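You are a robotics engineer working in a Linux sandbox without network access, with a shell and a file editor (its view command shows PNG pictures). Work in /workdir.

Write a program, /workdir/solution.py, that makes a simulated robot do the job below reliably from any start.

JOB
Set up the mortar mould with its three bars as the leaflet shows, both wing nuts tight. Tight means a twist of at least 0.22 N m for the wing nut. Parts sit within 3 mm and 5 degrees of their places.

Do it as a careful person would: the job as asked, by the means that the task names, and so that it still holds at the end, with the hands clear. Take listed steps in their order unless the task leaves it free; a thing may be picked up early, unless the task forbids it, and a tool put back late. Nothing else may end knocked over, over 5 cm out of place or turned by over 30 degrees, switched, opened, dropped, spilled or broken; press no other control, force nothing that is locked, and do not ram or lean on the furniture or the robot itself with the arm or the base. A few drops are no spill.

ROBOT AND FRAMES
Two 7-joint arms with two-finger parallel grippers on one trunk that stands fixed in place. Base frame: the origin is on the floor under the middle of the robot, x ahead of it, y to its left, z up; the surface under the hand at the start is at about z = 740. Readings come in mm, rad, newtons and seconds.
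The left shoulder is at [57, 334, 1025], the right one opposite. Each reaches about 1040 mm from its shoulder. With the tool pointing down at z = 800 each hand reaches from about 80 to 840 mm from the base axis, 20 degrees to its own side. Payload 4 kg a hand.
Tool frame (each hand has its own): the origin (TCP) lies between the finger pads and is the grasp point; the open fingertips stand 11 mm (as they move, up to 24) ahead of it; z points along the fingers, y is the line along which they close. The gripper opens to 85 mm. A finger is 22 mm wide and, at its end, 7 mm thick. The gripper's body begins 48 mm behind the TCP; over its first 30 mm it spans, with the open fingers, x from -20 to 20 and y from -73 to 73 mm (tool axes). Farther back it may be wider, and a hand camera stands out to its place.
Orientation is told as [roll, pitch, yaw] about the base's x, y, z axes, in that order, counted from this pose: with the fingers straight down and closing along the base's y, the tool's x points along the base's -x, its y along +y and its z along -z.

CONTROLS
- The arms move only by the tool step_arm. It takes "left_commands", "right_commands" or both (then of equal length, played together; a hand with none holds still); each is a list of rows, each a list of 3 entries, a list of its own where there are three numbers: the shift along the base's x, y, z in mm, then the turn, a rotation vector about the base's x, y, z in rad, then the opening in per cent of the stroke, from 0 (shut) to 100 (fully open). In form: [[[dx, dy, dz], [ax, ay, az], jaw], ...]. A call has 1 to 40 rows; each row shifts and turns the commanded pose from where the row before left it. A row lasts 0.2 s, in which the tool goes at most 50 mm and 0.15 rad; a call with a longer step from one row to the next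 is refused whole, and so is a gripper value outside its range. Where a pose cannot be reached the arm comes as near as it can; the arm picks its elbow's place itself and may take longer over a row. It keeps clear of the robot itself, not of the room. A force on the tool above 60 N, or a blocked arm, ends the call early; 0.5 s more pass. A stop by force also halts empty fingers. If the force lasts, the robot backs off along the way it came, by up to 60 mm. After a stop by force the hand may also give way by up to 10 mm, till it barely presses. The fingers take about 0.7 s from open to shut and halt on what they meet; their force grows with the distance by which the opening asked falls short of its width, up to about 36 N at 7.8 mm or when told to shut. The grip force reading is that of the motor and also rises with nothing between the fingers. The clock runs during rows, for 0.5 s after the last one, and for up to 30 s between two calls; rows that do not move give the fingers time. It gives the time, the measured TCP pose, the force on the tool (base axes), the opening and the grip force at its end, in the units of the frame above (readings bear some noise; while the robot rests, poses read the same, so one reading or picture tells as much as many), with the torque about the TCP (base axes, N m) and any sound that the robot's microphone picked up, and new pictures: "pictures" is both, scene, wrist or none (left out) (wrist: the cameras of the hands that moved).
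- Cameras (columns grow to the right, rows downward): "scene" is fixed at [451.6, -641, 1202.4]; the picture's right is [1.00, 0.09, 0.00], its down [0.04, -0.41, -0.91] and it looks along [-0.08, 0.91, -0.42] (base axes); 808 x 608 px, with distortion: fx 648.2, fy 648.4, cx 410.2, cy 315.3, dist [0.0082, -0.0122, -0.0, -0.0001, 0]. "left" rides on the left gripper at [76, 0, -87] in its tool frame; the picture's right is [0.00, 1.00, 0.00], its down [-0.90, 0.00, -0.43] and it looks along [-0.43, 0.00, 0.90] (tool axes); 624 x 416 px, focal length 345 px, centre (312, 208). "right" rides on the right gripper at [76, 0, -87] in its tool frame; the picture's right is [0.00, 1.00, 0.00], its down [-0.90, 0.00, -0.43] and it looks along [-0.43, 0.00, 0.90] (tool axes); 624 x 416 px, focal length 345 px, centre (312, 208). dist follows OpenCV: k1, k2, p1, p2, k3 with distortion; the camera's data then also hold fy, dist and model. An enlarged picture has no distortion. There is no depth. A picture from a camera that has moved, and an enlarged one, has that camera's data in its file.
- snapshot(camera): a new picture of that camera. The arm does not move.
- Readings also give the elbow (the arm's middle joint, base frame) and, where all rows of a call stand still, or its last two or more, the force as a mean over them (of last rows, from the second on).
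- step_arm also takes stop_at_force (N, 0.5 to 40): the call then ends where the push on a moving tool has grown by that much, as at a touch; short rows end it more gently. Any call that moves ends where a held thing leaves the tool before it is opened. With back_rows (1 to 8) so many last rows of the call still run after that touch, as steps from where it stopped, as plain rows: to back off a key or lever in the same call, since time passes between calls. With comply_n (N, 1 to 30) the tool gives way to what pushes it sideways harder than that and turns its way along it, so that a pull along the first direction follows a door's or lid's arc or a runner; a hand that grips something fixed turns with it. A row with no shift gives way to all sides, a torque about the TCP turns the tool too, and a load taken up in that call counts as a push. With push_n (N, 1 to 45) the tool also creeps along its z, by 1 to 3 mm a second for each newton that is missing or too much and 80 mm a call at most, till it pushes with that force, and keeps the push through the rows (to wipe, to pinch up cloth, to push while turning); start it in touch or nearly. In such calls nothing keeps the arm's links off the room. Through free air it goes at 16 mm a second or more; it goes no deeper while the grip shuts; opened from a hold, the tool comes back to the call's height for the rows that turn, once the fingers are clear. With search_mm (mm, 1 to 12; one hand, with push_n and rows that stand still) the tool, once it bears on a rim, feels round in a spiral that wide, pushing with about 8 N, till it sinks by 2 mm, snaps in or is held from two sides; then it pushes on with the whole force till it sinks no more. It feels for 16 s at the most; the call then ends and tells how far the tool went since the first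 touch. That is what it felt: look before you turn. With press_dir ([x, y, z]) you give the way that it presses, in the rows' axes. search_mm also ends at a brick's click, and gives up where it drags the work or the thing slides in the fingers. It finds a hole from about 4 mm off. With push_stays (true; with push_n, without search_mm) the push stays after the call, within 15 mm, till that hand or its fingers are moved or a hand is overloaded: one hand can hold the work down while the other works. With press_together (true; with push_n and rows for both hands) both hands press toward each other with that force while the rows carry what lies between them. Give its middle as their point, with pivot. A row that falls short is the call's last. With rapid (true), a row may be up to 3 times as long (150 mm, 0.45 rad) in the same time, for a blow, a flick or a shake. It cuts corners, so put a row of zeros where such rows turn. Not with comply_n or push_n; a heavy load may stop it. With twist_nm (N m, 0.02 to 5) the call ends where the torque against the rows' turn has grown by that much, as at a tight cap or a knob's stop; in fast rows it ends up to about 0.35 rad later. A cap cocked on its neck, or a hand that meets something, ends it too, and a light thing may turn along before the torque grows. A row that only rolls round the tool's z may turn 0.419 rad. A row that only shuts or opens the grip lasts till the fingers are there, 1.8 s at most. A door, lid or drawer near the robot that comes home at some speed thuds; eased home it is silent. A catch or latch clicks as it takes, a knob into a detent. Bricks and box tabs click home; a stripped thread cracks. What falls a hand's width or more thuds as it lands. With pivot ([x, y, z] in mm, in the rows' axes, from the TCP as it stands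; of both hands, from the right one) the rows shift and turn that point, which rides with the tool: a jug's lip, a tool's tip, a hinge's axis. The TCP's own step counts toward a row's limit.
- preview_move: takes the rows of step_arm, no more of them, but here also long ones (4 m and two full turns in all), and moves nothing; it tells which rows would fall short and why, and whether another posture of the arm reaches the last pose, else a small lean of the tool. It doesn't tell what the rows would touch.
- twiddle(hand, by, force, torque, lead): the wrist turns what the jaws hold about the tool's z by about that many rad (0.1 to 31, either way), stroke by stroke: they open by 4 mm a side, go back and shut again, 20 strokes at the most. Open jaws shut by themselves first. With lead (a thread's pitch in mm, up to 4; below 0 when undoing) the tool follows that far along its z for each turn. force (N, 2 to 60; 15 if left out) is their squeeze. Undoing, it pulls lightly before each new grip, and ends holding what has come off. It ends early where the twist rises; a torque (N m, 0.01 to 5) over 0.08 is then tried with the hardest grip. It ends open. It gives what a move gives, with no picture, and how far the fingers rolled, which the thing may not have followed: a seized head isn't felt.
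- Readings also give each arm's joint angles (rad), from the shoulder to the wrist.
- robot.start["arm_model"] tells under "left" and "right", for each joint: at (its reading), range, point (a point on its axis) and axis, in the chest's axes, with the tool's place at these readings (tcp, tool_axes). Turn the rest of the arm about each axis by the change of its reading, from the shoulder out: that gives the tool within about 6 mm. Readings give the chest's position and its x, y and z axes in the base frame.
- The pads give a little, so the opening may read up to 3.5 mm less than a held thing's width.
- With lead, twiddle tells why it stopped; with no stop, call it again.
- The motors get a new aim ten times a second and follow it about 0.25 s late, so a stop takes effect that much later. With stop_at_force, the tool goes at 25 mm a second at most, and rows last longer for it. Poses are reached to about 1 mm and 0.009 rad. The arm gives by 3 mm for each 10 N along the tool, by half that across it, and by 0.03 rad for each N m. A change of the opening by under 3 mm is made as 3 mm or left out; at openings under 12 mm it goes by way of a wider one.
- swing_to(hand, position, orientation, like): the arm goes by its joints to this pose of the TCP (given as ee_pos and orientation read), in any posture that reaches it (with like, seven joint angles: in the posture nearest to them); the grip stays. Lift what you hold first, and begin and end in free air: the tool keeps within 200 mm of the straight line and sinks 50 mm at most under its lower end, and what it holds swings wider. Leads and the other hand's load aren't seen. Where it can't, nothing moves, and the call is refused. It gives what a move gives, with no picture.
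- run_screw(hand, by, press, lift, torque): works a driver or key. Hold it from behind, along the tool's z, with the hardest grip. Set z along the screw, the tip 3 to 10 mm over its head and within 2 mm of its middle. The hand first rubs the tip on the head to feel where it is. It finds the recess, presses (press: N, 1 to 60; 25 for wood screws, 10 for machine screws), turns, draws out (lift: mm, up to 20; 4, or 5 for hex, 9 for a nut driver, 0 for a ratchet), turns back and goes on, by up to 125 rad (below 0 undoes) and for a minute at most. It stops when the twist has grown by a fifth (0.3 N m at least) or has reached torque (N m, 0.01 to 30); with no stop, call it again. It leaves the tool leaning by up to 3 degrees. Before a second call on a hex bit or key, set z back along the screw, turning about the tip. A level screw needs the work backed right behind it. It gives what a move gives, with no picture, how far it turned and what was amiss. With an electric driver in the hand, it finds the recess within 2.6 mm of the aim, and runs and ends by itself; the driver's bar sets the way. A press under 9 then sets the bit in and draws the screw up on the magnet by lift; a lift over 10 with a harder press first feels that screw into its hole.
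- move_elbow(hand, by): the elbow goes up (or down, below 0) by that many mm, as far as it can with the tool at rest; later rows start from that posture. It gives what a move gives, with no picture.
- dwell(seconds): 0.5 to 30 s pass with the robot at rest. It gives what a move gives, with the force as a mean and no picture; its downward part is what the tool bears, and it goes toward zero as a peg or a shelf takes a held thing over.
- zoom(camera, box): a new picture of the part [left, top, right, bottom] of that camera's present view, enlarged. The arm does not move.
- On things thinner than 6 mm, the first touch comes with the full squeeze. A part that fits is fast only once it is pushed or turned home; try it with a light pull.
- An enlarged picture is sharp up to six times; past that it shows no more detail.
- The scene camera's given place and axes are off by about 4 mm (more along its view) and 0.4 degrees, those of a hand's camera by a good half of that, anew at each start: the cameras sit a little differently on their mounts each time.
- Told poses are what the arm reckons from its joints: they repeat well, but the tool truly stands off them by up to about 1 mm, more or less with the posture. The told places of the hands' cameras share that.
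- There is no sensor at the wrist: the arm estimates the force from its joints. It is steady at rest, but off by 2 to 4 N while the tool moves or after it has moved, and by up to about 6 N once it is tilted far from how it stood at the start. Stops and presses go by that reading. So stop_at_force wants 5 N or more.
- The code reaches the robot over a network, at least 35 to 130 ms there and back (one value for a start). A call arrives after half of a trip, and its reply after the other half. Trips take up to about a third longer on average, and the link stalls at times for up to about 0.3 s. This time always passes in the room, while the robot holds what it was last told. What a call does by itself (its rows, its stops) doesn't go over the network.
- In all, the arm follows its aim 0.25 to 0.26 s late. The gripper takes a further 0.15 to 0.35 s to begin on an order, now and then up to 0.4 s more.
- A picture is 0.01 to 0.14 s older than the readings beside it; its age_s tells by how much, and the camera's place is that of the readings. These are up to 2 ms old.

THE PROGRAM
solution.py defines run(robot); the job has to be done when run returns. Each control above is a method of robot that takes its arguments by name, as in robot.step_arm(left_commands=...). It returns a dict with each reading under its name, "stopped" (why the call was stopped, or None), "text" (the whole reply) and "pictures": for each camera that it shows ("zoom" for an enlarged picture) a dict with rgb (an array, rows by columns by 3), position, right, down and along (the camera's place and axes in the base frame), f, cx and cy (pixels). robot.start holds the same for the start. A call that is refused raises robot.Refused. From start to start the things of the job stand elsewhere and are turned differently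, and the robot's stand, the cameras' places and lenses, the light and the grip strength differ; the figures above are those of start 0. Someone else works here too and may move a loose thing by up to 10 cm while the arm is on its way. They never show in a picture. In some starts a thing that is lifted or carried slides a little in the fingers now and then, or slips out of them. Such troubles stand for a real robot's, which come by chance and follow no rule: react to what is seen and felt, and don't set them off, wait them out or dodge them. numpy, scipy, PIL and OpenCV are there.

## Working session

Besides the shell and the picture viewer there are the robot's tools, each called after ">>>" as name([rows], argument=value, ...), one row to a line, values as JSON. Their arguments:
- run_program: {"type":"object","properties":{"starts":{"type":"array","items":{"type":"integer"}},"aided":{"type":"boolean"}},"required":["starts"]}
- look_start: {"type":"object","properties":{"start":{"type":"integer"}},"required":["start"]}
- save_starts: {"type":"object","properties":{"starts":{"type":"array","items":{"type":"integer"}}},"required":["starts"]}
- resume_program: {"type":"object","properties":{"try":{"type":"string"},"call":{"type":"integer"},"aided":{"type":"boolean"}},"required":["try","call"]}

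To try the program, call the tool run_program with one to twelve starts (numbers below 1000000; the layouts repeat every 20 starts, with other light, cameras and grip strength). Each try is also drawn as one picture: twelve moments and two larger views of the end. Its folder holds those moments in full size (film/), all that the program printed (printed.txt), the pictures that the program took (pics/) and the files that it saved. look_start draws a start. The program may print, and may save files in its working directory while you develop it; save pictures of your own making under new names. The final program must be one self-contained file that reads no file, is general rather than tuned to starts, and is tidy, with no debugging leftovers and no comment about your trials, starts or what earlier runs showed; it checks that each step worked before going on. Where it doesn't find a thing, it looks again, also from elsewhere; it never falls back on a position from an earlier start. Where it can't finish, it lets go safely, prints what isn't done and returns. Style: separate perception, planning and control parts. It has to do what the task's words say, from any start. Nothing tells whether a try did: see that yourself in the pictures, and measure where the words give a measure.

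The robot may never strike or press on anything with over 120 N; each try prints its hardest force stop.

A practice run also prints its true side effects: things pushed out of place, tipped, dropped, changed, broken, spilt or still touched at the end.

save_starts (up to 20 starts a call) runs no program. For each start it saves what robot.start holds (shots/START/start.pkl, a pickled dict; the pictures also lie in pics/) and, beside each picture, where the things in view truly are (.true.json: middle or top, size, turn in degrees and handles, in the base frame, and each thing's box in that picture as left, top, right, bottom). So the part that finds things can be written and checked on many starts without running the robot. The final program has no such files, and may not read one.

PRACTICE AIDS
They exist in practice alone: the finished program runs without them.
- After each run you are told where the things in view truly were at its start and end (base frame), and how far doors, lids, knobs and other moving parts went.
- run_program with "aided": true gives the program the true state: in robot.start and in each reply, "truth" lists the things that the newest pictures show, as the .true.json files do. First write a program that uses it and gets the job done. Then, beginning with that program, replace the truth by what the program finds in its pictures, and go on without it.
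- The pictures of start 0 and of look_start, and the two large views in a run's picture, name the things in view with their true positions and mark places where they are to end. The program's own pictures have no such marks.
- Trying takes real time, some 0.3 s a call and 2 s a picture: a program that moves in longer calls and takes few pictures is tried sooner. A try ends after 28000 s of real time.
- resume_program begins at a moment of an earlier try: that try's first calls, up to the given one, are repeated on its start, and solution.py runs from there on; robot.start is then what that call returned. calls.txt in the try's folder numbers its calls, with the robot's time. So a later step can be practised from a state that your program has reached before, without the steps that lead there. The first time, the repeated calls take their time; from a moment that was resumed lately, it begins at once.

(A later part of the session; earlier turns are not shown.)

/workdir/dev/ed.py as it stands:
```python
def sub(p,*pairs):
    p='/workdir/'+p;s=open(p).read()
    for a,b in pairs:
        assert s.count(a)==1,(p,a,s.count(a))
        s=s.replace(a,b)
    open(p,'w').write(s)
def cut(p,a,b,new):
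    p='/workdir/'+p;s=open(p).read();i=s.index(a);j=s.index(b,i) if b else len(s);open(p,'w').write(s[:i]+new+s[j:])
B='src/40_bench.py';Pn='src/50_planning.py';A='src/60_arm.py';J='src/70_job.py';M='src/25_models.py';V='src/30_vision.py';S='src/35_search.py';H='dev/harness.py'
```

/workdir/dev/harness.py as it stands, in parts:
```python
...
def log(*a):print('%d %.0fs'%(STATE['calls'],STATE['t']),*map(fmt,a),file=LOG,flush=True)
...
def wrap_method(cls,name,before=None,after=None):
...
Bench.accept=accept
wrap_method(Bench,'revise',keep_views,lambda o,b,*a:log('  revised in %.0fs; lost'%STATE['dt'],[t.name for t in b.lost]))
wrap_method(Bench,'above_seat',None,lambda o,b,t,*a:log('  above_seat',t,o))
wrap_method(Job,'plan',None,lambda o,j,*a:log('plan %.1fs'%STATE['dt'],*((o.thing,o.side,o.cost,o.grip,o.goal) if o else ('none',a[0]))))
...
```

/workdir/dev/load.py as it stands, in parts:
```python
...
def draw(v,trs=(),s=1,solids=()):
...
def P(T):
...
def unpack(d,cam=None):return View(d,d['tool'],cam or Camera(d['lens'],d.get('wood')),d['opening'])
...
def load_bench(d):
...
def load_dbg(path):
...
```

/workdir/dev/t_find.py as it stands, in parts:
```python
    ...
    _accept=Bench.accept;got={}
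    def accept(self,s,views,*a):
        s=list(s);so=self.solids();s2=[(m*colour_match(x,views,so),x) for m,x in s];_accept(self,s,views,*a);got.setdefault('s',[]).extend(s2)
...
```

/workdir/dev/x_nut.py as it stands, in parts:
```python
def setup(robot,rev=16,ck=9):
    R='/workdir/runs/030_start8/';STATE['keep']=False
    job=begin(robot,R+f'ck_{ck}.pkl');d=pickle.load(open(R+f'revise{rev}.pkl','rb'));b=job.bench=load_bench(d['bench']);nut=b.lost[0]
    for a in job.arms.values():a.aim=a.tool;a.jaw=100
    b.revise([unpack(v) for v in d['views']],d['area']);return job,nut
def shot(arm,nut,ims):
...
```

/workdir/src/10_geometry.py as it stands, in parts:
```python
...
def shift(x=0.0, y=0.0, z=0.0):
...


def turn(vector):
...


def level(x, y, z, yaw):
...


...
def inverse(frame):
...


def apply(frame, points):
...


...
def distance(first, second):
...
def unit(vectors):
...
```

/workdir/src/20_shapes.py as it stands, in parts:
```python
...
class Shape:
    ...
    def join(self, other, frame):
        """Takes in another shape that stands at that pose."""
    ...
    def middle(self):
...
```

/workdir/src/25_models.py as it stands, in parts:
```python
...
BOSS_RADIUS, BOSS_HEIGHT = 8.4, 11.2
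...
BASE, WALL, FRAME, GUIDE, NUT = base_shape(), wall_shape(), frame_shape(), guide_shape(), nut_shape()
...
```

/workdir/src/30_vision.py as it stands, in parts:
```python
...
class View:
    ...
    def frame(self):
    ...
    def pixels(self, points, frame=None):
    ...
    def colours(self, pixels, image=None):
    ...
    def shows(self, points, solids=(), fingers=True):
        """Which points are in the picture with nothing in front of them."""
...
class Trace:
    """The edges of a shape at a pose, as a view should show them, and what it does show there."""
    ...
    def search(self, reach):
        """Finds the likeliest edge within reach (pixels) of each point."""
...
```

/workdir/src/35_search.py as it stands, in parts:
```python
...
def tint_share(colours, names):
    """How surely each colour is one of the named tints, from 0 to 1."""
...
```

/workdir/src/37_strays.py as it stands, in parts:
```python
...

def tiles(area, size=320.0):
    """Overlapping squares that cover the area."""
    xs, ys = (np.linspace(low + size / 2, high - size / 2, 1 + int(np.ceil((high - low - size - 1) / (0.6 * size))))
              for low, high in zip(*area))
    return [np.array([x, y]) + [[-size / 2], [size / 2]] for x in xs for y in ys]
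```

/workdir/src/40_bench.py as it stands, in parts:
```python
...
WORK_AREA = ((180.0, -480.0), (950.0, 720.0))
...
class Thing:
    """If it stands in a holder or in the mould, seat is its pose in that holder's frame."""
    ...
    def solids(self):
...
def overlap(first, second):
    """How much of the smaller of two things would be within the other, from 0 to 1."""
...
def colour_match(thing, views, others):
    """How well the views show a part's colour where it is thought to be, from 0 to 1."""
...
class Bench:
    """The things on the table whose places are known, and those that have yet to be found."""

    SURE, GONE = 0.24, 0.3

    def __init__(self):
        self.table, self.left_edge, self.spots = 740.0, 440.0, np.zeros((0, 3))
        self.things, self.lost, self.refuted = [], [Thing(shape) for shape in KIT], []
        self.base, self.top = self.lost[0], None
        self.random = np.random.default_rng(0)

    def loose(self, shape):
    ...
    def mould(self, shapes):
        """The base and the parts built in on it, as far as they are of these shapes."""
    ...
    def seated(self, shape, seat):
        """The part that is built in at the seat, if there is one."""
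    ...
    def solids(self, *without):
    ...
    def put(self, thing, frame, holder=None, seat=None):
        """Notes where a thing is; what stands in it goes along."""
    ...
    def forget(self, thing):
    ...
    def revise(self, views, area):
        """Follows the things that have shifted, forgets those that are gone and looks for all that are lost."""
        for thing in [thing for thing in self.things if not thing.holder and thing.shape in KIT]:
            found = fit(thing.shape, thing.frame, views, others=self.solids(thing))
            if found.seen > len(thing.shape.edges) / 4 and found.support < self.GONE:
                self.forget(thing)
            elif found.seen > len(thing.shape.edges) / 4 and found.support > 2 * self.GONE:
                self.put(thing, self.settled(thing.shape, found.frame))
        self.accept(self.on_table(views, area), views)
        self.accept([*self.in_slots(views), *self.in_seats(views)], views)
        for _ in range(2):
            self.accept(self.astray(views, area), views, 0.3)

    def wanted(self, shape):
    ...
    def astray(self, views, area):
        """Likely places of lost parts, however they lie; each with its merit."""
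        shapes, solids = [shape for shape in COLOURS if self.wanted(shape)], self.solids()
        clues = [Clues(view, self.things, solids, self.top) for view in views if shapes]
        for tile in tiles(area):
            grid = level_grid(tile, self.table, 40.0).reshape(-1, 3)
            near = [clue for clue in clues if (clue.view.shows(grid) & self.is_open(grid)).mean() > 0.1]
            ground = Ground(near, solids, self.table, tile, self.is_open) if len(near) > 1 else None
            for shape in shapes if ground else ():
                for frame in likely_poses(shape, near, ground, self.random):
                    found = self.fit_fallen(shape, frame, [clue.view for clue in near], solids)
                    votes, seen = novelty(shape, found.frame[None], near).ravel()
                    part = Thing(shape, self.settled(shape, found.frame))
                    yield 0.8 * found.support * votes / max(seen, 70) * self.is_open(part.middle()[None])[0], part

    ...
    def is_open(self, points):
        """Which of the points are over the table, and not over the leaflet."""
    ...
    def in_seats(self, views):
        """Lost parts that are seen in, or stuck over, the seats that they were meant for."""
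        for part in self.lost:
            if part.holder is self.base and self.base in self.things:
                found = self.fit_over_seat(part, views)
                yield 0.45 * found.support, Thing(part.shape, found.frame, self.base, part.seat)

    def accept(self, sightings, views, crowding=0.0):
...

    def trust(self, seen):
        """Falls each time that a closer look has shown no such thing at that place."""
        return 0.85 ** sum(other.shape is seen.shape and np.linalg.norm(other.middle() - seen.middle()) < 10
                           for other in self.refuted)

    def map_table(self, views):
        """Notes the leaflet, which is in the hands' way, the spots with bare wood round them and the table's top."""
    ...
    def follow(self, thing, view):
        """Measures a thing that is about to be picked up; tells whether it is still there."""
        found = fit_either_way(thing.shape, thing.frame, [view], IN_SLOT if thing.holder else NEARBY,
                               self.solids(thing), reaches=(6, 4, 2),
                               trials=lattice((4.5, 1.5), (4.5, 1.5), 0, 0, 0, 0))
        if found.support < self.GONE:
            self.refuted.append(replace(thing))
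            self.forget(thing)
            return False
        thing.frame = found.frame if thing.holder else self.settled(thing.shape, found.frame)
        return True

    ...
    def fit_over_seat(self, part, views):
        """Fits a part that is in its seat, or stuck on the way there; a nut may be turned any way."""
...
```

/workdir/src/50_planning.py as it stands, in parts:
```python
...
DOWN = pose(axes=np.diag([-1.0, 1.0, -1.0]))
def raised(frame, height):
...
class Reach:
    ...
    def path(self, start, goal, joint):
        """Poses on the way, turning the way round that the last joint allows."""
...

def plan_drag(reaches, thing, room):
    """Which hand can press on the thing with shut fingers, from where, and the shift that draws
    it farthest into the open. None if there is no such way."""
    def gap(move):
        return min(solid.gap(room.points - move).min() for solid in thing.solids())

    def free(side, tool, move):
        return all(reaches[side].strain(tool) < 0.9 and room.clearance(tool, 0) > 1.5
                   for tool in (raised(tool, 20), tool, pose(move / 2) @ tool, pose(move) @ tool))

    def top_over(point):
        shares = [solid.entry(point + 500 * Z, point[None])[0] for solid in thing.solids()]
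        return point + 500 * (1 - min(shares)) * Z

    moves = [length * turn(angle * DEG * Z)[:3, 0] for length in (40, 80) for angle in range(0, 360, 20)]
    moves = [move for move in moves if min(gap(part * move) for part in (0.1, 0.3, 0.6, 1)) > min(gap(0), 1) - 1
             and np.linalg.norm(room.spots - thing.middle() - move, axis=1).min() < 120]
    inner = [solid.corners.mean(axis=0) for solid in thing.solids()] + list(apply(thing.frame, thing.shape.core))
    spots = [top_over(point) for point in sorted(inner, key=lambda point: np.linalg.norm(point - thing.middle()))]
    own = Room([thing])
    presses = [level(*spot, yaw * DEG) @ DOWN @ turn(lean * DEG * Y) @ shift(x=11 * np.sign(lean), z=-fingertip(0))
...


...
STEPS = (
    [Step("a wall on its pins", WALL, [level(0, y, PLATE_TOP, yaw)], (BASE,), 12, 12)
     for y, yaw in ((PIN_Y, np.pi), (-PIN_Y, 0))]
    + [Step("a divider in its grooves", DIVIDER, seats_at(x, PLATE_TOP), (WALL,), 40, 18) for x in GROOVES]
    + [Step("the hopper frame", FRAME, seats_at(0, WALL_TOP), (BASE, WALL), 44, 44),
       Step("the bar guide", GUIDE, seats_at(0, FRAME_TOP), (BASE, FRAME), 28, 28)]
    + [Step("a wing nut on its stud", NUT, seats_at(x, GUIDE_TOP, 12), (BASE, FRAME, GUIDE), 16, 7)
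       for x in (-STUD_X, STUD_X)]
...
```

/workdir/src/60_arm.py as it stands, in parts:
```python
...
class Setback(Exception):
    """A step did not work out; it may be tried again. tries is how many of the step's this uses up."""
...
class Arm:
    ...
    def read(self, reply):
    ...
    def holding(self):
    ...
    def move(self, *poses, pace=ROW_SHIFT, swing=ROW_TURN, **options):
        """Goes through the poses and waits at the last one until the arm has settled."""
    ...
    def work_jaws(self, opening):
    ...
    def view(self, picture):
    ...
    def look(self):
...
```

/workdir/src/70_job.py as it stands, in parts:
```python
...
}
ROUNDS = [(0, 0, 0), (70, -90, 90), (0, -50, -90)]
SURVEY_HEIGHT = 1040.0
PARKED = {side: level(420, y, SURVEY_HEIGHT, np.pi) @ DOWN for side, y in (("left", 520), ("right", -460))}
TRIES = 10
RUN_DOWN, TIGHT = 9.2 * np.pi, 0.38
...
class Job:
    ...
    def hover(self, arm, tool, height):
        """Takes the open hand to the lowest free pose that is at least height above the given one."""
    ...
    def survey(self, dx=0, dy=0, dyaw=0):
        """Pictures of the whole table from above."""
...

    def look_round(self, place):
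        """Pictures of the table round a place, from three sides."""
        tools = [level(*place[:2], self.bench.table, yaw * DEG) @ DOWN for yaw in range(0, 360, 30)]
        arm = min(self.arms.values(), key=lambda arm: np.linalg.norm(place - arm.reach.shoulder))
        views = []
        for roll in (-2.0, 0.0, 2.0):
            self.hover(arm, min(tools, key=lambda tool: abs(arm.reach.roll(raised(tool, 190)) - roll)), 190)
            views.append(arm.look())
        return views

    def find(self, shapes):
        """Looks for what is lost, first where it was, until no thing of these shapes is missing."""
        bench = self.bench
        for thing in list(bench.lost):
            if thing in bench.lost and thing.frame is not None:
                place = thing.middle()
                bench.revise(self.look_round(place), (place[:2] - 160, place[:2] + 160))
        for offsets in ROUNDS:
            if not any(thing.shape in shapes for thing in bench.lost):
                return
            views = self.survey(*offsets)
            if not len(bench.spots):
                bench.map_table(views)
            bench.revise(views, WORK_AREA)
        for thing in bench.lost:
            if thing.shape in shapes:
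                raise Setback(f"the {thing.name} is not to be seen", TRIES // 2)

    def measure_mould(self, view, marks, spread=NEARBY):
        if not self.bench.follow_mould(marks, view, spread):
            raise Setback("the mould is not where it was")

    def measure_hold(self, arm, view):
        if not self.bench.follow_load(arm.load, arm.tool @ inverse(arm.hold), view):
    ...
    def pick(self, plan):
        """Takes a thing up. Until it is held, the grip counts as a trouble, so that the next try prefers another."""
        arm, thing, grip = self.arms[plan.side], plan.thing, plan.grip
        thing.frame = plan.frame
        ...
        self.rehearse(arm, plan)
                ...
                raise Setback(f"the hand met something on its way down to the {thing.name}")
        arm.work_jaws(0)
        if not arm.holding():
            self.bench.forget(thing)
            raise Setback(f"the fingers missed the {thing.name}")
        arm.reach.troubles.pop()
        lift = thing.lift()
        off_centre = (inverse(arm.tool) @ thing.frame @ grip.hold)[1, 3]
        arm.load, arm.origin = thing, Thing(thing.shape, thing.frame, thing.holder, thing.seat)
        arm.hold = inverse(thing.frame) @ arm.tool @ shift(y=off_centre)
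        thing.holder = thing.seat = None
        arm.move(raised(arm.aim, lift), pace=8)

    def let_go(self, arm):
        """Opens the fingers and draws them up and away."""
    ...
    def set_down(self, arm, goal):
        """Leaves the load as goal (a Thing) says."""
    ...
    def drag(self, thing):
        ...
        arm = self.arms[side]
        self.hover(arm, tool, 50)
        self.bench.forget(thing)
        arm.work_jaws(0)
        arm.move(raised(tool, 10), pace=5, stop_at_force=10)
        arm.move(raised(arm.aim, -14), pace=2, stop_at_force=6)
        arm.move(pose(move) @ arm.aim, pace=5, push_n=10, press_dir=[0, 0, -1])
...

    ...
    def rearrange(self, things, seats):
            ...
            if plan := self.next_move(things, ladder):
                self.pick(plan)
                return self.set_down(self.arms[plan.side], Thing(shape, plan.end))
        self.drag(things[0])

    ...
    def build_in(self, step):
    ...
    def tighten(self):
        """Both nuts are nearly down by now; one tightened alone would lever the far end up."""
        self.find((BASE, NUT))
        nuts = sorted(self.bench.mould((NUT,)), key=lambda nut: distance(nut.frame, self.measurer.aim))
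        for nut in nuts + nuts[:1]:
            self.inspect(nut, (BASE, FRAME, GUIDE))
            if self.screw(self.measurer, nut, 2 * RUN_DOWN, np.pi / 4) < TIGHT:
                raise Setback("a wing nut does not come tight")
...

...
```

```bash
cd /workdir && awk '$1>=455 && $1<=720' runs/030_start17/log.txt | grep -v "follow_mould\|follow_load\|follow wing" | cut -c1-175 | awk '!/above_seat wing nut sup/ || ++n%6==0' | sed -n 1,60p; grep -h "inserted" runs/0{28,29,30}*/log.txt | grep "op16\.[5-9]\|op17" | awk '{print}' | sed 's/.*inserted \[ *//' | awk '{print $3}' | sort -n | tr '\n' ' '
```

```text
457 1024s   #133 follow bar guide sup 0.93 n222 [-0.8 -0.2  0.   0.   0.3 -1.6]
459 1027s   #134 follow bar guide sup 0.94 n220 [ 0.1  0.2 -0.2  0.   0.3  0.6]
462 1032s picked F[ 0.5  2.5 -0.3] M[-0.49  0.22 -0.4 ] op18.0 q7 0.83
468 1045s inserted [-0.4  0.3  0.1  5.5  0.5  1.5] F[-0.1 -0.1  5.6] M[ 0.18  0.18 -0.17] op18.0 q7 -0.14
472 1050s   #142 above_seat bar guide sup 0.89 n214 [-0.3  0.3  0.2 -0.1  0.   0.3]
472 1050s   #143 above_seat bar guide sup 0.90 n214 [-0.4  0.3  0.6 -3.8  2.2  0.3]
472 1050s   above_seat bar guide 0.23
472 1050s == 8 a wing nut on its stud
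472 1050s plan 0.0s none wing nut/wing nut
472 1050s plan 0.9s wing nut right 2.05 grip[0.0 14.8 26.3 | -180.0 40.0 90.0] 0
472 1050s plan 0.0s none wing nut
472 1050s plan 0.9s wing nut right 2.05 grip[0.0 14.8 26.3 | -180.0 40.0 90.0] 0
472 1050s plan 0.0s none wing nut
472 1050s plan 0.9s wing nut right 2.05 grip[0.0 14.8 26.3 | -180.0 40.0 90.0] 4
472 1050s plan 0.0s none wing nut
472 1050s plan 0.9s wing nut right 2.05 grip[0.0 14.8 26.3 | -180.0 40.0 90.0] 4
472 1050s plan 0.0s none wing nut
472 1050s plan 0.8s wing nut right 2.05 grip[0.0 14.8 26.3 | -180.0 40.0 90.0] 4
472 1050s plan 0.0s none wing nut
472 1050s plan 0.8s wing nut right 2.05 grip[0.0 14.8 26.3 | -180.0 40.0 90.0] 8
472 1050s plan 0.0s none wing nut
472 1050s plan 0.8s wing nut right 2.05 grip[0.0 14.8 26.3 | -180.0 40.0 90.0] 8
472 1050s plan 0.0s none wing nut
472 1050s plan 0.8s wing nut right 2.05 grip[0.0 14.8 26.3 | -180.0 40.0 90.0] 8
472 1050s plan 0.0s none wing nut
472 1050s plan 0.7s wing nut right 2.05 grip[0.0 14.8 26.3 | -180.0 40.0 90.0] 11
472 1050s plan 0.0s none wing nut
472 1050s plan 0.7s wing nut right 2.05 grip[0.0 14.8 26.3 | -180.0 40.0 90.0] 15
472 1050s plan 0.0s none wing nut
472 1050s plan 0.7s wing nut right 2.05 grip[0.0 14.8 26.3 | -180.0 40.0 90.0] 15
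472 1050s plan 0.0s none wing nut
472 1050s plan 0.7s wing nut right 2.05 grip[0.0 14.8 26.3 | -180.0 40.0 90.0] 19
472 1050s plan 0.0s none wing nut
472 1050s plan 0.7s wing nut right 2.05 grip[0.0 14.8 26.3 | -180.0 40.0 90.0] 19
472 1050s plan 0.0s none wing nut
472 1050s plan 0.7s wing nut right 2.05 grip[0.0 14.8 26.3 | -180.0 40.0 90.0] 19
472 1050s plan 0.0s none wing nut
472 1050s plan 0.7s wing nut right 2.05 grip[0.0 14.8 26.3 | -180.0 40.0 90.0] 19
472 1050s plan 0.0s none wing nut
472 1050s plan 0.7s wing nut right 2.05 grip[0.0 14.8 26.3 | -180.0 40.0 90.0] 19
472 1050s plan 0.0s none wing nut
472 1050s plan 0.7s wing nut right 2.05 grip[0.0 14.8 26.3 | -180.0 40.0 90.0] 19
472 1050s plan 0.0s none wing nut
472 1050s plan 0.7s wing nut right 2.05 grip[0.0 14.8 26.3 | -180.0 40.0 90.0] 31
472 1050s plan 0.0s none wing nut
472 1050s plan 0.6s wing nut right 2.05 grip[0.0 14.8 26.3 | -180.0 40.0 90.0] 31
472 1050s plan 0.0s none wing nut
472 1050s plan 0.6s wing nut right 2.05 grip[0.0 14.8 26.3 | -180.0 40.0 90.0] 35
472 1050s plan 0.0s none wing nut
472 1050s plan 0.6s wing nut right 2.05 grip[0.0 14.8 26.3 | -180.0 40.0 90.0] 35
472 1050s plan 0.0s none wing nut
472 1050s plan 0.6s wing nut right 2.05 grip[0.0 14.8 26.3 | -180.0 40.0 90.0] 35
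472 1050s plan 0.0s none wing nut
472 1050s plan 0.6s wing nut right 2.05 grip[0.0 14.8 26.3 | -180.0 40.0 90.0] 35
472 1050s plan 0.0s none wing nut
472 1050s plan 0.6s wing nut right 2.05 grip[0.0 14.8 26.3 | -180.0 40.0 90.0] 35
472 1050s plan 0.0s none wing nut
472 1050s plan 0.6s wing nut right 2.05 grip[0.0 14.8 26.3 | -180.0 40.0 90.0] 35
472 1050s plan 0.0s none wing nut
472 1050s plan 0.6s wing nut right 2.05 grip[0.0 14.8 26.3 | -180.0 40.0 90.0] 37
-2.7 -2.3 -2.3 -2.2 -2.1 -2. -1.8 -1.6 -1.6 -1.5 -1.5 -1.4 -1.3 -1.2 -0.9 -0.3 -0.2 -0.1 -0.1 0.7 0.9 1.2 1.2 1.3 1.4 1.5 1.6 1.7 2.3 3.1 3.4 3.8 4.1 4.4 4.5 4.7 5.1 5.2 5.3 5.5 5.6 5.6 5.8 5.9 5.9 6. 6. 6.1 6.2 6.2 6.2 6.3 6.3 6.3 6.3 6.4 6.4 6.7 6.7 7. 7.3 8.3 9.5 9.6 10. 11.2 11.9 11.9 16.2 17.4 20.8 
```

```bash
cd /workdir && awk '$1>=476 && $1<=900' runs/030_start17/log.txt | grep -v "follow_mould\|follow wing\| plan \|above_seat wing nut sup" | cut -c1-195 | sed -n 1,70p; for f in runs/0{25,28,29,30}*/log.txt; do awk '/== [0-9]+ /{t=$0} /inserted/ && t~/wing nut on/ {sub(/.*inserted \[ */,""); printf "%s ", $3}' $f; done
```

```text
477 1096s   ! step_arm stopped in row 8 (left hand): the force on the tool changed by as much as was asked; the commanded pose now lies on the row's line, as far along as the tool got [] [446.8, 
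479 1100s dragged to [486.3 -153.0 748.4 | 90.0 0.0 21.1]
491 1130s revise9 edge 625.00 3 views; lost ['wing nut']
491 1130s   accept wing nut 0.45 [485.7 -152.2 748.4 | -90.0 0.0 -160.3] | rejected wing nut 0.18 wing nut 0.15 wing nut 0.14
491 1130s   revised in 10s; lost []
501 1163s PRINT Setback with a wing nut on its stud: the fingers missed the wing nut.
519 1201s revise10 edge 625.00 3 views; lost ['wing nut']
519 1201s   accept wing nut 0.37 [477.8 -150.2 739.8 | 0.0 0.0 -22.4] | rejected wing nut 0.25 wing nut 0.14 wing nut 0.10
519 1201s   revised in 10s; lost []
530 1235s picked F[ 0.1  1.6 -1. ] M[-0.08  0.34 -0.23] op16.8 q7 -0.52
530 1235s DROP wing nut at row 7
531 1238s PRINT Setback with a wing nut on its stud: the left arm stopped: the wing nut slipped out.
546 1270s revise11 edge 625.00 3 views; lost ['wing nut']
546 1270s   accept wing nut 0.33 [741.1 151.6 819.3 | 0.0 -0.0 83.2] | rejected 
546 1270s   revised in 0s; lost []
551 1284s   above_seat wing nut 0.78
551 1284s == 9 a wing nut on its stud
562 1312s picked F[-0.2 -0.8 -1.9] M[ 0.13 -0.13  0.04] op40.0 q7 0.49
562 1312s DROP wing nut at row 20
563 1318s PRINT Setback with a wing nut on its stud: the right arm stopped: the wing nut slipped out.
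577 1345s revise12 edge 625.00 3 views; lost ['wing nut']
577 1345s   accept wing nut 0.33 [530.6 -246.5 739.8 | 0.0 0.0 90.5] | rejected wing nut 0.26 wing nut 0.13 wing nut 0.08
577 1345s   revised in 10s; lost []
589 1376s picked F[-0.1 -0.4 -1.2] M[ 0.1  -0.07 -0.02] op16.8 q7 -1.38
592 1382s   #186 follow_load wing nut sup 0.79 n164 [ 1.2 -0.  -2.1 -0.4  2.   1.6]
592 1382s   #187 follow_load wing nut sup 0.79 n164 [ 1.2 -0.  -2.1 -0.4  2.1  1.6]
594 1383s   #189 follow_load wing nut sup 0.78 n164 [ 0.  -0.  -0.1 -0.5  0.1  0.7]
594 1383s   #190 follow_load wing nut sup 0.78 n164 [ 0.   0.  -0.1 -0.5  0.2  0.5]
595 1386s   ! step_arm stopped in row 8 (right hand): the force on the tool changed by as much as was asked; the commanded pose now lies on the row's line, as far along as the tool got [] [521.8,
595 1386s inserted [-0.5 -0.8 11.9 -6.   0.1  2.2] F[-0.4 -1.  -1.2] M[ 0.3  -0.16  0.06] op16.8 q7 -0.81
596 1387s   ~ ['heard: thud']
599 1390s   above_seat wing nut 1.52
602 1398s PRINT Setback with a wing nut on its stud: the fingers missed the wing nut.
611 1417s   above_seat wing nut -2.75
611 1417s == 10 both wing nuts tight
612 1417s   above_seat wing nut -3.02
615 1425s PRINT Setback with both wing nuts tight: the fingers missed the wing nut.
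624 1444s   above_seat wing nut -2.81
627 1452s PRINT Setback with both wing nuts tight: the fingers missed the wing nut.
636 1471s   above_seat wing nut -1.37
639 1478s PRINT Setback with both wing nuts tight: the fingers missed the wing nut.
648 1497s   above_seat wing nut -0.98
651 1504s PRINT Setback with both wing nuts tight: the fingers missed the wing nut.
660 1523s   above_seat wing nut -0.30
663 1530s PRINT Setback with both wing nuts tight: the fingers missed the wing nut.
672 1549s   above_seat wing nut -1.97
675 1557s PRINT Setback with both wing nuts tight: the fingers missed the wing nut.
684 1575s   above_seat wing nut -2.58
687 1583s PRINT Setback with both wing nuts tight: the fingers missed the wing nut.
696 1602s   above_seat wing nut 0.27
699 1611s PRINT Setback with both wing nuts tight: the fingers missed the wing nut.
708 1630s   above_seat wing nut 0.67
711 1637s PRINT Setback with both wing nuts tight: the fingers missed the wing nut.
720 1656s   above_seat wing nut -1.26
723 1665s PRINT Setback with both wing nuts tight: the fingers missed the wing nut.
729 1676s PRINT Not done: both wing nuts tight; the black bar in its hole; the yellow bar in its hole; the black bar in its hole
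729 1676s cpu 687.31 elbow y 601.00 edge 625.00
4.6 4.9 6. 6.6 4.1 5.7 6. 5.8 4.5 6.2 4.7 4.4 5.3 5.9 5.8 6.2 6.4 5.6 6.3 5.6 6.4 6.1 6. 5.9 6.7 11.9 6.7 7. 6. 6.3 6.3 6.2 5.1 8.3 
```

```bash
cd /workdir && awk '$1>=546 && $1<=612' runs/030_start17/log.txt | grep "above_seat wing nut sup" | cut -c1-100; cat > /tmp/a.py <<'E'
exec(open('/workdir/dev/load.py').read())
d=pickle.load(open('runs/030_start17/revise11.pkl','rb'));print([(t['name'],t['centre']) for t in d['truth'] if 'nut' in t['name']])
b=load_bench(d['bench']);V=[unpack(v) for v in d['views']];n=b.lost[0];f=b.fit_over_seat(n,V);print(f.support,f.seen,P(f.frame))
ims=[]
for v in V:
    q=v.pixels(f.frame[None,:3,3])[0]
    for tr in ([],[Trace(v,NUT,f.frame,b.solids()).search(2)]):
        im=draw(v,tr,4);ims.append(cv2.getRectSubPix(im,(400,400),(q[0]*4,q[1]*4)))
cv2.imwrite('/tmp/a.png',np.vstack([np.hstack(ims[0::2]),np.hstack(ims[1::2])]))
E
python3 /tmp/a.py
```

```text
[('wing nut', [460.0, 62.0, 748.0]), ('wing nut', [573.0, 4.0, 765.0])]
0.0 0 [740.7 153.3 820.0 | 0.0 0.0 27.9]
```

View /tmp/a.png

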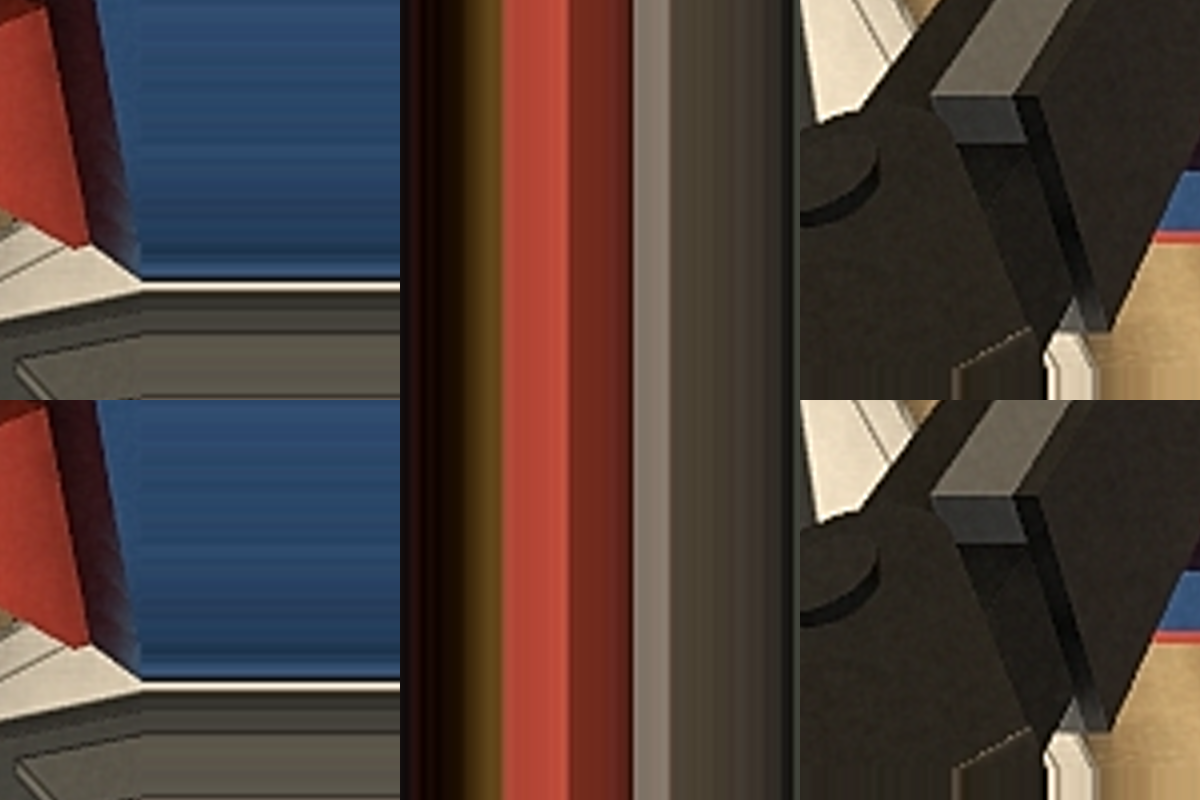

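```bash
cd /workdir && cat > /tmp/a.py <<'E'
exec(open('/workdir/dev/load.py').read())
import re
# nut-on-stud supports: true and empty
def run(r,ck,lo,hi,tag):
    b=load_bench(pickle.load(open(f'runs/{r}/ck_{ck}.pkl','rb'))['bench']);out=[]
    L=open(f'runs/{r}/log.txt').read().split('\n')
    for i,l in enumerate(L):
        m=re.match(r'(\d+) \S+ +#(\d+) follow_mould',l)
        if m and lo<=int(m[1])<=hi and any('above_seat wing' in x and x.startswith(m[1]+' ') for x in L[i+1:i+18]):
            d=load_dbg(f'runs/{r}/dbg/%03d.pkl'%int(m[2]));v=d['view'];b.put(b.base,d['result'])
            n=min(b.mould((NUT,)),key=lambda n:distance(n.frame,v.tool));f=b.fit_over_seat(n,[v])
            out.append('%.2f/%d/c%.2f'%(f.support,f.seen,tint_share(v.colours(v.pixels(apply(f.frame,NUT.core)),v.tints),GREY).mean()))
    print(r,tag,' '.join(out))
run('030_start17',10,546,730,'empty')
for r in sorted(os.path.basename(x) for x in _g.glob('runs/0[23]*_start*') if os.path.exists(x+'/ck_11.pkl') and os.path.exists(x+'/dbg'))[-14:]:
    try:run(r,11,0,9999,'true')
    except Exception as e:print(r,repr(e)[:80])
E
python3 /tmp/a.py; cat runs/0{28,29,30}*/log.txt | grep "  #" | sed 's/ \[.*//' | awk '{n=substr($NF,2)+0; s=$(NF-1); k=$4" "$5; if(s>0.55&&n<60)c[k]++; if(s>0.55&&(!(k in m)||n<m[k]))m[k]=n} END{for(k in m)print k,m[k],c[k]}'
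```

```text
030_start17 empty 0.41/143/c1.00 0.49/142/c1.00 0.46/123/c1.00 0.48/123/c0.98 0.47/122/c1.00 0.47/121/c1.00 0.48/142/c1.00 0.44/194/c1.00 0.46/121/c0.79 0.49/122/c1.00 0.44/193/c1.00 0.42/153/c0.88 0.37/184/c1.00
025_start7 true 0.77/173/c1.00 0.74/175/c1.00 0.74/148/c1.00 0.69/168/c1.00 0.74/167/c1.00 0.80/157/c1.00 0.76/123/c1.00
025_start9 true 0.85/172/c1.00 0.83/195/c1.00 0.85/182/c1.00 0.76/206/c1.00 0.75/194/c1.00 0.74/168/c1.00 0.71/180/c1.00
028_start12 true 0.87/195/c1.00 0.86/173/c1.00 0.87/143/c1.00 0.75/182/c1.00 0.71/209/c1.00 0.74/190/c1.00 0.73/181/c1.00
028_start14 true 0.79/175/c1.00 0.77/197/c1.00 0.85/175/c1.00 0.74/171/c1.00 0.80/194/c1.00 0.80/180/c1.00 0.71/166/c1.00
028_start15 true 0.88/174/c1.00 0.86/173/c1.00 0.81/183/c1.00 0.80/188/c1.00 0.74/193/c1.00 0.75/144/c1.00 0.80/191/c1.00
029_start16 true 0.85/196/c1.00 0.83/195/c1.00 0.82/184/c1.00 0.80/207/c1.00 0.78/193/c1.00 0.77/189/c1.00 0.74/183/c1.00
029_start18 true 0.85/172/c1.00 0.88/170/c1.00 0.84/187/c1.00 0.78/192/c1.00 0.83/149/c1.00 0.72/168/c1.00 0.83/193/c1.00
029_start19 true 0.84/172/c1.00 0.86/173/c1.00 0.82/185/c1.00 0.81/157/c1.00 0.77/193/c1.00 0.77/188/c1.00 0.72/195/c1.00
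029_start5 true 0.81/171/c1.00 0.83/173/c1.00 0.84/189/c1.00 0.86/172/c1.00 0.80/186/c1.00 0.80/183/c1.00 0.84/130/c1.00
030_start13 true 0.80/171/c1.00 0.84/173/c1.00 0.79/184/c1.00 0.80/139/c1.00 0.76/184/c1.00 0.77/186/c1.00 0.76/171/c1.00
030_start2 true 0.86/195/c1.00 0.87/195/c1.00 0.86/155/c1.00 0.91/141/c1.00 0.77/208/c1.00 0.72/168/c1.00 0.79/182/c1.00
030_start3 true 0.81/172/c1.00 0.86/171/c1.00 0.82/160/c1.00 0.81/188/c1.00 0.75/145/c1.00 0.74/174/c1.00 0.78/148/c1.00
030_start6 true 0.87/173/c1.00 0.90/172/c1.00 0.77/185/c1.00 0.78/192/c1.00 0.71/185/c1.00 0.76/193/c1.00 0.75/171/c1.00
030_start8 true 0.86/171/c1.00 0.82/196/c1.00 0.79/194/c1.00 0.76/149/c1.00 0.74/141/c1.00 0.80/171/c1.00 0.85/141/c1.00
follow yellow 93 
follow_load hopper 166 
follow divider 36 67
follow_load bar 56 4
follow_load yellow 105 
follow_load wing 86 
follow bar 96 
follow_load black 50 5
follow wing 85 
follow_load wall 98 
above_seat black 57 2
above_seat bar 197 
follow wall 81 
follow_load divider 25 27
above_seat divider 20 126
follow_mould mould 15 32
above_seat wing 121 
above_seat hopper 244 
follow black 66 
follow hopper 286 
above_seat yellow 89 
above_seat wall 209 
```

```bash
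cd /workdir && cat runs/0{25,28,29,30}*/log.txt | awk '/# *[0-9]+ above_seat/ && !/wing/ {l=$0; sub(/ \[.*/,"",l); n=split(l,a," "); s=a[n-1]; if(s>best)best=s; next} /  above_seat/ && !/wing/ {print $4,best,$NF; best=0}' | sort -k1,1 -k2,2n | awk '{if(++c[$1]<=5)print}'
```

```text
bar 0.82 0.55
bar 0.82 0.55
bar 0.83 0.49
bar 0.84 -0.04
bar 0.86 0.71
black 0.23 None
black 0.28 None
black 0.32 None
black 0.60 -0.01
black 0.61 -0.55
divider 0.69 -0.02
divider 0.72 0.11
divider 0.73 -0.06
divider 0.73 -0.10
divider 0.73 0.00
hopper 0.79 0.88
hopper 0.88 -0.11
hopper 0.88 0.38
hopper 0.88 0.65
hopper 0.90 0.07
wall 0.06 None
wall 0.81 0.70
wall 0.83 0.53
wall 0.83 0.60
wall 0.84 0.51
yellow 0.79 -0.15
yellow 0.82 -0.29
yellow 0.84 0.09
yellow 0.85 0.05
yellow 0.86 0.13
```

```bash
cd /workdir && cat > /tmp/e.py <<'E'
exec(open('/workdir/dev/ed.py').read())
St='src/37_strays.py'
cut(St,'def tiles(',None,'''def tiles(area, size=321.0):
    """The area, cut into equal pieces with sides of no more than size."""
    xs, ys = (np.linspace(low, high, 2 + int((high - low) / size)) for low, high in zip(*area))
    return [((xs[i], ys[j]), (xs[i + 1], ys[j + 1])) for i, j in np.ndindex(len(xs) - 1, len(ys) - 1)]
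''')
sub(B,('''        for _ in range(2):
            self.accept(self.astray(views, area), views, 0.3)
''','''        for _ in range(1 if area is WORK_AREA else 2):
            self.accept(self.astray(views, area), views, 0.3)
'''),
('''            near = [clue for clue in clues if (clue.view.shows(grid) & self.is_open(grid)).mean() > 0.1]
''','''            shown = {clue: (clue.view.shows(grid, solids) & self.is_open(grid)).mean() for clue in clues}
            near = [clue for clue in sorted(clues, key=shown.get)[-4:] if shown[clue] > 0.03]
'''),
('''                yield 0.45 * found.support, Thing(part.shape, found.frame, self.base, part.seat)
''','''                merit = 0.45 * found.support * min(1.0, found.seen / 60)
                yield merit, Thing(part.shape, found.frame, self.base, part.seat)
'''),
('''    def trust(self, seen):''','''    def refute(self, thing):
        """Notes that a closer look has shown no such thing at its place."""
        self.refuted.append(replace(thing))
        self.forget(thing)

    def trust(self, seen):'''),
('''        """Falls each time that a closer look has shown no such thing at that place."""
''','''        """Falls each time that such a thing has been refuted at that place."""
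'''),
('''            self.refuted.append(replace(thing))
            self.forget(thing)
            return False
''','''            self.refute(thing)
            return False
'''),
('''        if found.support < self.GONE:
            self.forget(part)
            return None
''','''        if found.support < (0.58 if part.shape is NUT else 0.42):  # A bare stud looks half like a nut.
            self.refute(part)
            return None
'''))
sub(Pn,('(BASE, FRAME, GUIDE), 16, 7)','(BASE, FRAME, GUIDE), 16, 9.5)'),
('''def plan_drag(''','''def rolled_on(plan):
    """The plan for a lying nut that, pinched by its wings, has rolled on until the pads met its boss."""
    quarter = turn(np.pi / 2 * Z)
    grip = replace(plan.grip, hold=inverse(quarter) @ plan.grip.hold, width=2 * BOSS_RADIUS)
    return replace(plan, frame=plan.thing.frame @ quarter, end=plan.end @ quarter, grip=grip)


def plan_drag('''))
sub(J,('ROUNDS = [(0, 0, 0), (70, -90, 90), (0, -50, -90)]','ROUNDS = [(0, 0, 0), (70, -90, 90), (130, -30, 0), (0, -50, -90)]'),
('TRIES = 10','TRIES = 14'),
('''        """Pictures of the table round a place, from three sides."""
        tools = [level(*place[:2], self.bench.table, yaw * DEG) @ DOWN for yaw in range(0, 360, 30)]
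        arm = min(self.arms.values(), key=lambda arm: np.linalg.norm(place - arm.reach.shoulder))
        views = []
        for roll in (-2.0, 0.0, 2.0):
            self.hover(arm, min(tools, key=lambda tool: abs(arm.reach.roll(raised(tool, 190)) - roll)), 190)
''','''        """Pictures of the table round a place, from three sides; the hand leans toward a far one."""
        arm = min(self.arms.values(), key=lambda arm: np.linalg.norm(place - arm.reach.shoulder))
        way = (place - arm.reach.shoulder) * (1, 1, 0)
        lean = turn(np.clip((np.linalg.norm(way) - 700) / 400, 0, 0.7) * np.cross(unit(way), Z))
        tools = [shift(*place[:2], self.bench.table) @ lean @ level(0, 0, 190, yaw * DEG) @ DOWN
                 for yaw in range(0, 360, 30)]
        views = []
        for roll in (-2.0, 0.0, 2.0):
            self.hover(arm, min(tools, key=lambda tool: abs(arm.reach.roll(tool) - roll)), 0)
'''),
('''        """Takes a thing up. Until it is held, the grip counts as a trouble, so that the next try prefers another."""
''','''        """Takes a thing up; gives the pose that it is to end in. Until it is held, the grip counts as a
        trouble, so that the next try prefers another."""
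'''),
('''        arm.work_jaws(0)
        if not arm.holding():
            self.bench.forget(thing)
            raise Setback(f"the fingers missed the {thing.name}")
''','''        arm.work_jaws(0)
        if thing.shape is NUT and arm.opening < grip.width - 20:
            plan = rolled_on(plan)
            thing.frame, arm.grip = plan.frame, plan.grip
        if not arm.holding():
            self.bench.forget(thing)
            raise Setback(f"the fingers missed the {thing.name}")
'''),
('''(inverse(arm.tool) @ thing.frame @ grip.hold)[1, 3]''','''(inverse(arm.tool) @ thing.frame @ arm.grip.hold)[1, 3]'''),
('''        arm.move(raised(arm.aim, lift), pace=8)
''','''        arm.move(raised(arm.aim, lift), pace=8)
        return plan.end
'''),
('''                self.pick(plan)
                return self.set_down(self.arms[plan.side], Thing(shape, plan.end))
''','''                return self.set_down(self.arms[plan.side], Thing(shape, self.pick(plan)))
'''),
('''        self.hover(arm, tool, 50)
        self.bench.forget(thing)
''','''        self.hover(arm, tool, 50)
        if not self.bench.follow(thing, arm.look()):
            raise Setback(f"the {thing.name} is not where it was")
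        self.bench.forget(thing)
'''),
('''            if not arm.holding():
                raise Setback("the fingers missed the wing nut")
''','''            if not arm.holding():
                self.bench.refute(nut)
                raise Setback("the fingers missed the wing nut")
'''),
('''        self.find((BASE, NUT))
        nuts = sorted(''','''        self.find((BASE, NUT))
        for step in STEPS:
            if step.shape is NUT and not self.bench.seated(NUT, step.seats[0]):
                self.build_in(step)
        nuts = sorted('''))
E
python3 /tmp/e.py && sed -i 's/b.revise(Vs,d\[.area.\])/b.revise(Vs,WORK_AREA if len(Vs)>3 else d["area"])/' dev/t_revise.py dev/t_find.py && OMP_NUM_THREADS=1 timeout 560 python3 dev/t_revise.py 030_start8:17 030_start8:18 030_start8:19
```

```text
030_start8:17 ['yellow bar']
      | rej ow bar 0.00 ow bar 0.00 ow bar 0.00
      | rej ow bar 0.20 ow bar 0.19 ow bar 0.18
     180s lost ['yellow bar'] [('mould base', ['wall', 'wing nut', 'wall', 'hopper frame', 'bar guide', 'wing nut'])]
030_start8:18 ['yellow bar']
      | rej ow bar 0.00 ow bar 0.00 ow bar 0.00
      | rej ow bar 0.27 ow bar 0.27 ow bar 0.26
     164s lost ['yellow bar'] [('mould base', ['wall', 'wing nut', 'wall', 'hopper frame', 'bar guide', 'wing nut'])]
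030_start8:19 ['yellow bar']
      | rej ow bar 0.00 ow bar 0.00 ow bar 0.00
     ow bar 0.26 (array([ 901., -196.,  782.]), ' -174.5 10.2 -118.6]') | rej ow bar 0.26 ow bar 0.24 ow bar 0.22
     177s lost [] [('mould base', ['wall', 'wing nut', 'wall', 'hopper frame', 'bar guide', 'wing nut'])]
```

```bash
cd /workdir && cat > /tmp/a.py <<'E'
exec(open('/workdir/dev/load.py').read())
import cProfile,pstats
d=pickle.load(open('runs/030_start8/revise18.pkl','rb'));b=load_bench(d['bench']);V=[unpack(v) for v in d['views']]
_lp=likely_poses
def likely_poses(shape,clues,ground,random):
    t=time.time();out=_lp(shape,clues,ground,random);print('tile',ground.spots[0,:2],len(clues),'odds %.1f'%ground.odds.sum(),'%.1fs'%(time.time()-t));return out
def go():
    S=[(m*colour_match(x,V,b.solids()),x) for m,x in b.astray(V,WORK_AREA)]
    for m,x in sorted(S,key=lambda p:-p[0])[:8]:print('%.2f'%m,x.middle().round(),P(x.frame))
    for m,x in S:
        if np.linalg.norm(x.middle()-(936,-191,747))<60:print('near %.2f'%m,x.middle().round(),P(x.frame))
cProfile.run('go()','/tmp/prof');pstats.Stats('/tmp/prof').sort_stats('cumtime').print_stats(12)
E
OMP_NUM_THREADS=1 python3 /tmp/a.py | cut -c1-150 | grep -v "^$"
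```

```text
tile [ 180. -480.] 3 odds 31.5 10.7s
tile [ 180. -180.] 4 odds 34.0 12.7s
tile [180. 120.] 4 odds 29.3 12.5s
tile [180. 420.] 2 odds 22.2 7.9s
tile [ 436.67 -480.  ] 4 odds 33.2 13.4s
tile [ 436.67 -180.  ] 4 odds 68.4 13.3s
tile [436.67 120.  ] 4 odds 36.3 13.0s
tile [436.67 420.  ] 4 odds 16.2 12.6s
tile [ 693.33 -480.  ] 3 odds 46.2 10.9s
tile [ 693.33 -180.  ] 4 odds 63.5 13.6s
tile [693.33 120.  ] 4 odds 38.4 14.3s
tile [693.33 420.  ] 3 odds 26.3 11.0s
0.28 [ 434. -181.  754.] [393.0 -184.9 761.0 | 99.7 1.9 95.3]
0.23 [ 435. -186.  754.] [393.5 -188.5 761.0 | -104.0 46.1 -97.1]
0.23 [ 434. -184.  754.] [392.7 -187.4 760.4 | 105.0 -51.7 82.6]
0.21 [ 939. -191.  747.] [897.6 -189.9 743.8 | -85.3 16.8 -90.8]
0.20 [ 434. -179.  753.] [392.9 -182.5 759.3 | 98.4 3.7 95.0]
0.20 [ 943. -193.  773.] [912.1 -192.4 801.3 | 170.2 47.4 166.2]
0.19 [ 437. -195.  752.] [395.3 -196.4 755.6 | 96.1 -24.8 89.7]
0.18 [838. 336. 866.] [829.0 376.5 874.0 | 106.7 -47.1 0.2]
near 0.00 [ 950. -193.  771.] [918.8 -193.3 798.6 | 146.9 37.5 133.3]
near 0.20 [ 943. -193.  773.] [912.1 -192.4 801.3 | 170.2 47.4 166.2]
near 0.21 [ 939. -191.  747.] [897.6 -189.9 743.8 | -85.3 16.8 -90.8]
near 0.00 [ 954. -191.  771.] [985.7 -191.4 742.8 | -7.7 48.0 169.0]
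near 0.13 [ 949. -193.  763.] [912.4 -194.9 783.3 | -130.4 -42.8 -57.6]
near 0.00 [ 950. -198.  763.] [916.3 -212.6 783.5 | -120.7 -20.7 -55.2]
Wed Dec 30 03:49:01 2026    /tmp/prof
         19632087 function calls (19632005 primitive calls) in 177.519 seconds
   Ordered by: cumulative time
   List reduced from 411 to 12 due to restriction <12>
   ncalls  tottime  percall  cumtime  percall filename:lineno(function)
        1    0.000    0.000  177.519  177.519 {built-in method builtins.exec}
        1    0.000    0.000  177.519  177.519 <string>:1(<module>)
        1    0.007    0.007  177.519  177.519 /tmp/a.py:7(go)
      145    0.006    0.000  175.566    1.211 /workdir/src/40_bench.py:192(astray)
       12    0.000    0.000  145.834   12.153 /tmp/a.py:5(likely_poses)
       12    0.580    0.048  145.829   12.152 /workdir/src/37_strays.py:122(likely_poses)
      408    0.376    0.001  107.646    0.264 /workdir/src/37_strays.py:124(merit)
      552    0.227    0.000  107.537    0.195 /workdir/src/37_strays.py:106(novelty)
    27692   15.800    0.001  106.907    0.004 /workdir/src/37_strays.py:54(edge_votes)
    55427   20.379    0.000   41.589    0.001 /workdir/src/37_strays.py:44(look_up)
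       12   21.818    1.818   32.783    2.732 /workdir/src/37_strays.py:90(toss)
   110854   26.285    0.000   26.285    0.000 {method 'take' of 'numpy.ndarray' objects}
```

```bash
cd /workdir && cat > /tmp/e.py <<'E'
exec(open('/workdir/dev/ed.py').read())
sub(B,('''        """Follows the things that have shifted, forgets those that are gone and looks for all that are lost."""
''','''        """Follows the things that have shifted, forgets those that are gone and seeks lost ones in likely places."""
'''),
('''        for _ in range(1 if area is WORK_AREA else 2):
            self.accept(self.astray(views, area), views, 0.3)
''','''
    def search(self, views, area):
        """As revise, but with close views in which lost parts can be made out however they lie."""
        self.revise(views, area)
        for _ in range(2):
            self.accept(self.astray(views, area), views, self.CROWDING)

    def hints(self, views):
        """The few places in the work area where lost parts most seem to lie."""
        places = []
        for _, seen in self.ranked(self.astray(views, WORK_AREA), views, self.CROWDING):
            if all(np.linalg.norm(seen.middle() - place) > 80 for place in places):
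                places.append(seen.middle())
        return places[:4]
'''),
('SURE, GONE = 0.24, 0.3','FAINT, SURE, GONE, CROWDING = 0.1, 0.24, 0.3, 0.3'))
cut(B,'    def accept(','    def refute(','''    def ranked(self, sightings, views, crowding):
        """The sightings, best first, but for faint ones and those that overlap others by more than crowding."""
        solids = self.solids()
        sightings = [(merit * colour_match(seen, views, solids) * self.trust(seen), seen) for merit, seen in sightings]
        for merit, seen in sorted(sightings, key=lambda pair: -pair[0]):
            others = [thing for thing in self.things if thing is not seen.holder and thing.holder not in self.lost]
            if merit > self.FAINT and self.wanted(seen.shape) and all(overlap(seen, other) <= crowding for other in others):
                yield merit, seen

    def accept(self, sightings, views, crowding=0.0):
        """Takes the best sightings for the lost things."""
        for merit, seen in self.ranked(sightings, views, crowding):
            if merit > self.SURE:
                self.put(self.wanted(seen.shape)[0], seen.frame, seen.holder, seen.seat)

''')
sub(J,('''    def look_round(self, place):
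        """Pictures of the table round a place, from three sides; the hand leans toward a far one."""
''','''    def look_round(self, place, radius):
        """Searches the table round a place, from three sides; the hand leans toward a far one."""
'''),
('''            views.append(arm.look())
        return views

    def find(''','''            views.append(arm.look())
        self.bench.search(views, (place[:2] - radius, place[:2] + radius))

    def find('''))
cut(J,'    def find(','    def measure_mould(','''    def find(self, shapes):
        """Looks for what is lost, first where it was, until no thing of these shapes is missing."""
        def missing():
            return [thing.name for thing in bench.lost if thing.shape in shapes]

        bench = self.bench
        for thing in list(bench.lost):
            if thing in bench.lost and thing.frame is not None:
                self.look_round(thing.middle(), 160)
        for offsets in ROUNDS:
            if not missing():
                return
            views = self.survey(*offsets)
            if not len(bench.spots):
                bench.map_table(views)
            bench.revise(views, WORK_AREA)
            for place in bench.hints(views) if missing() else ():
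                if missing():
                    self.look_round(place, 70)
        if missing():
            raise Setback(f"the {missing()[0]} is not to be seen", TRIES // 2)

''')
sub(H,("wrap_method(Bench,'above_seat'","wrap_method(Bench,'search',None,lambda o,b,*a:log('  searched in %.0fs; lost'%STATE['dt'],[t.name for t in b.lost]))\nwrap_method(Bench,'hints',None,lambda o,b,*a:log('  hints in %.0fs'%STATE['dt'],*np.round(o)))\nwrap_method(Bench,'above_seat'"),
("keep_views,lambda o,b,*a:log('  revised in %.0fs; lost'%STATE['dt'],[t.name for t in b.lost]))","keep_views,lambda o,b,v,a:len(v)>3 and log('  revised in %.0fs; lost'%STATE['dt'],[t.name for t in b.lost]))"))
E
python3 /tmp/e.py; sed -i 's/b.revise(Vs,WORK_AREA if len(Vs)>3 else d\["area"\])/(b.revise if len(Vs)>3 else b.search)(Vs,d["area"])/' dev/t_revise.py dev/t_find.py; sed -i 's/b.revise(\[unpack/b.search([unpack/' dev/x_nut.py; grep -c "b.search" dev/t_revise.py dev/t_find.py
./devsol "exec(open('/workdir/dev/x_nut.py').read(),globals());job,nut=setup(robot,12);STATE['keep']=True;job.bench.follow_mould;print(job.carry_out(*job.tasks()[9]))"
```

```text
dev/t_revise.py:1
dev/t_find.py:1
exec(open('/workdir/dev/harness.py').read())
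def run(robot):
    exec(open('/workdir/dev/x_nut.py').read(),globals());job,nut=setup(robot,12);STATE['keep']=True;job.bench.follow_mould;print(job.carry_out(*job.tasks()[9]))
```

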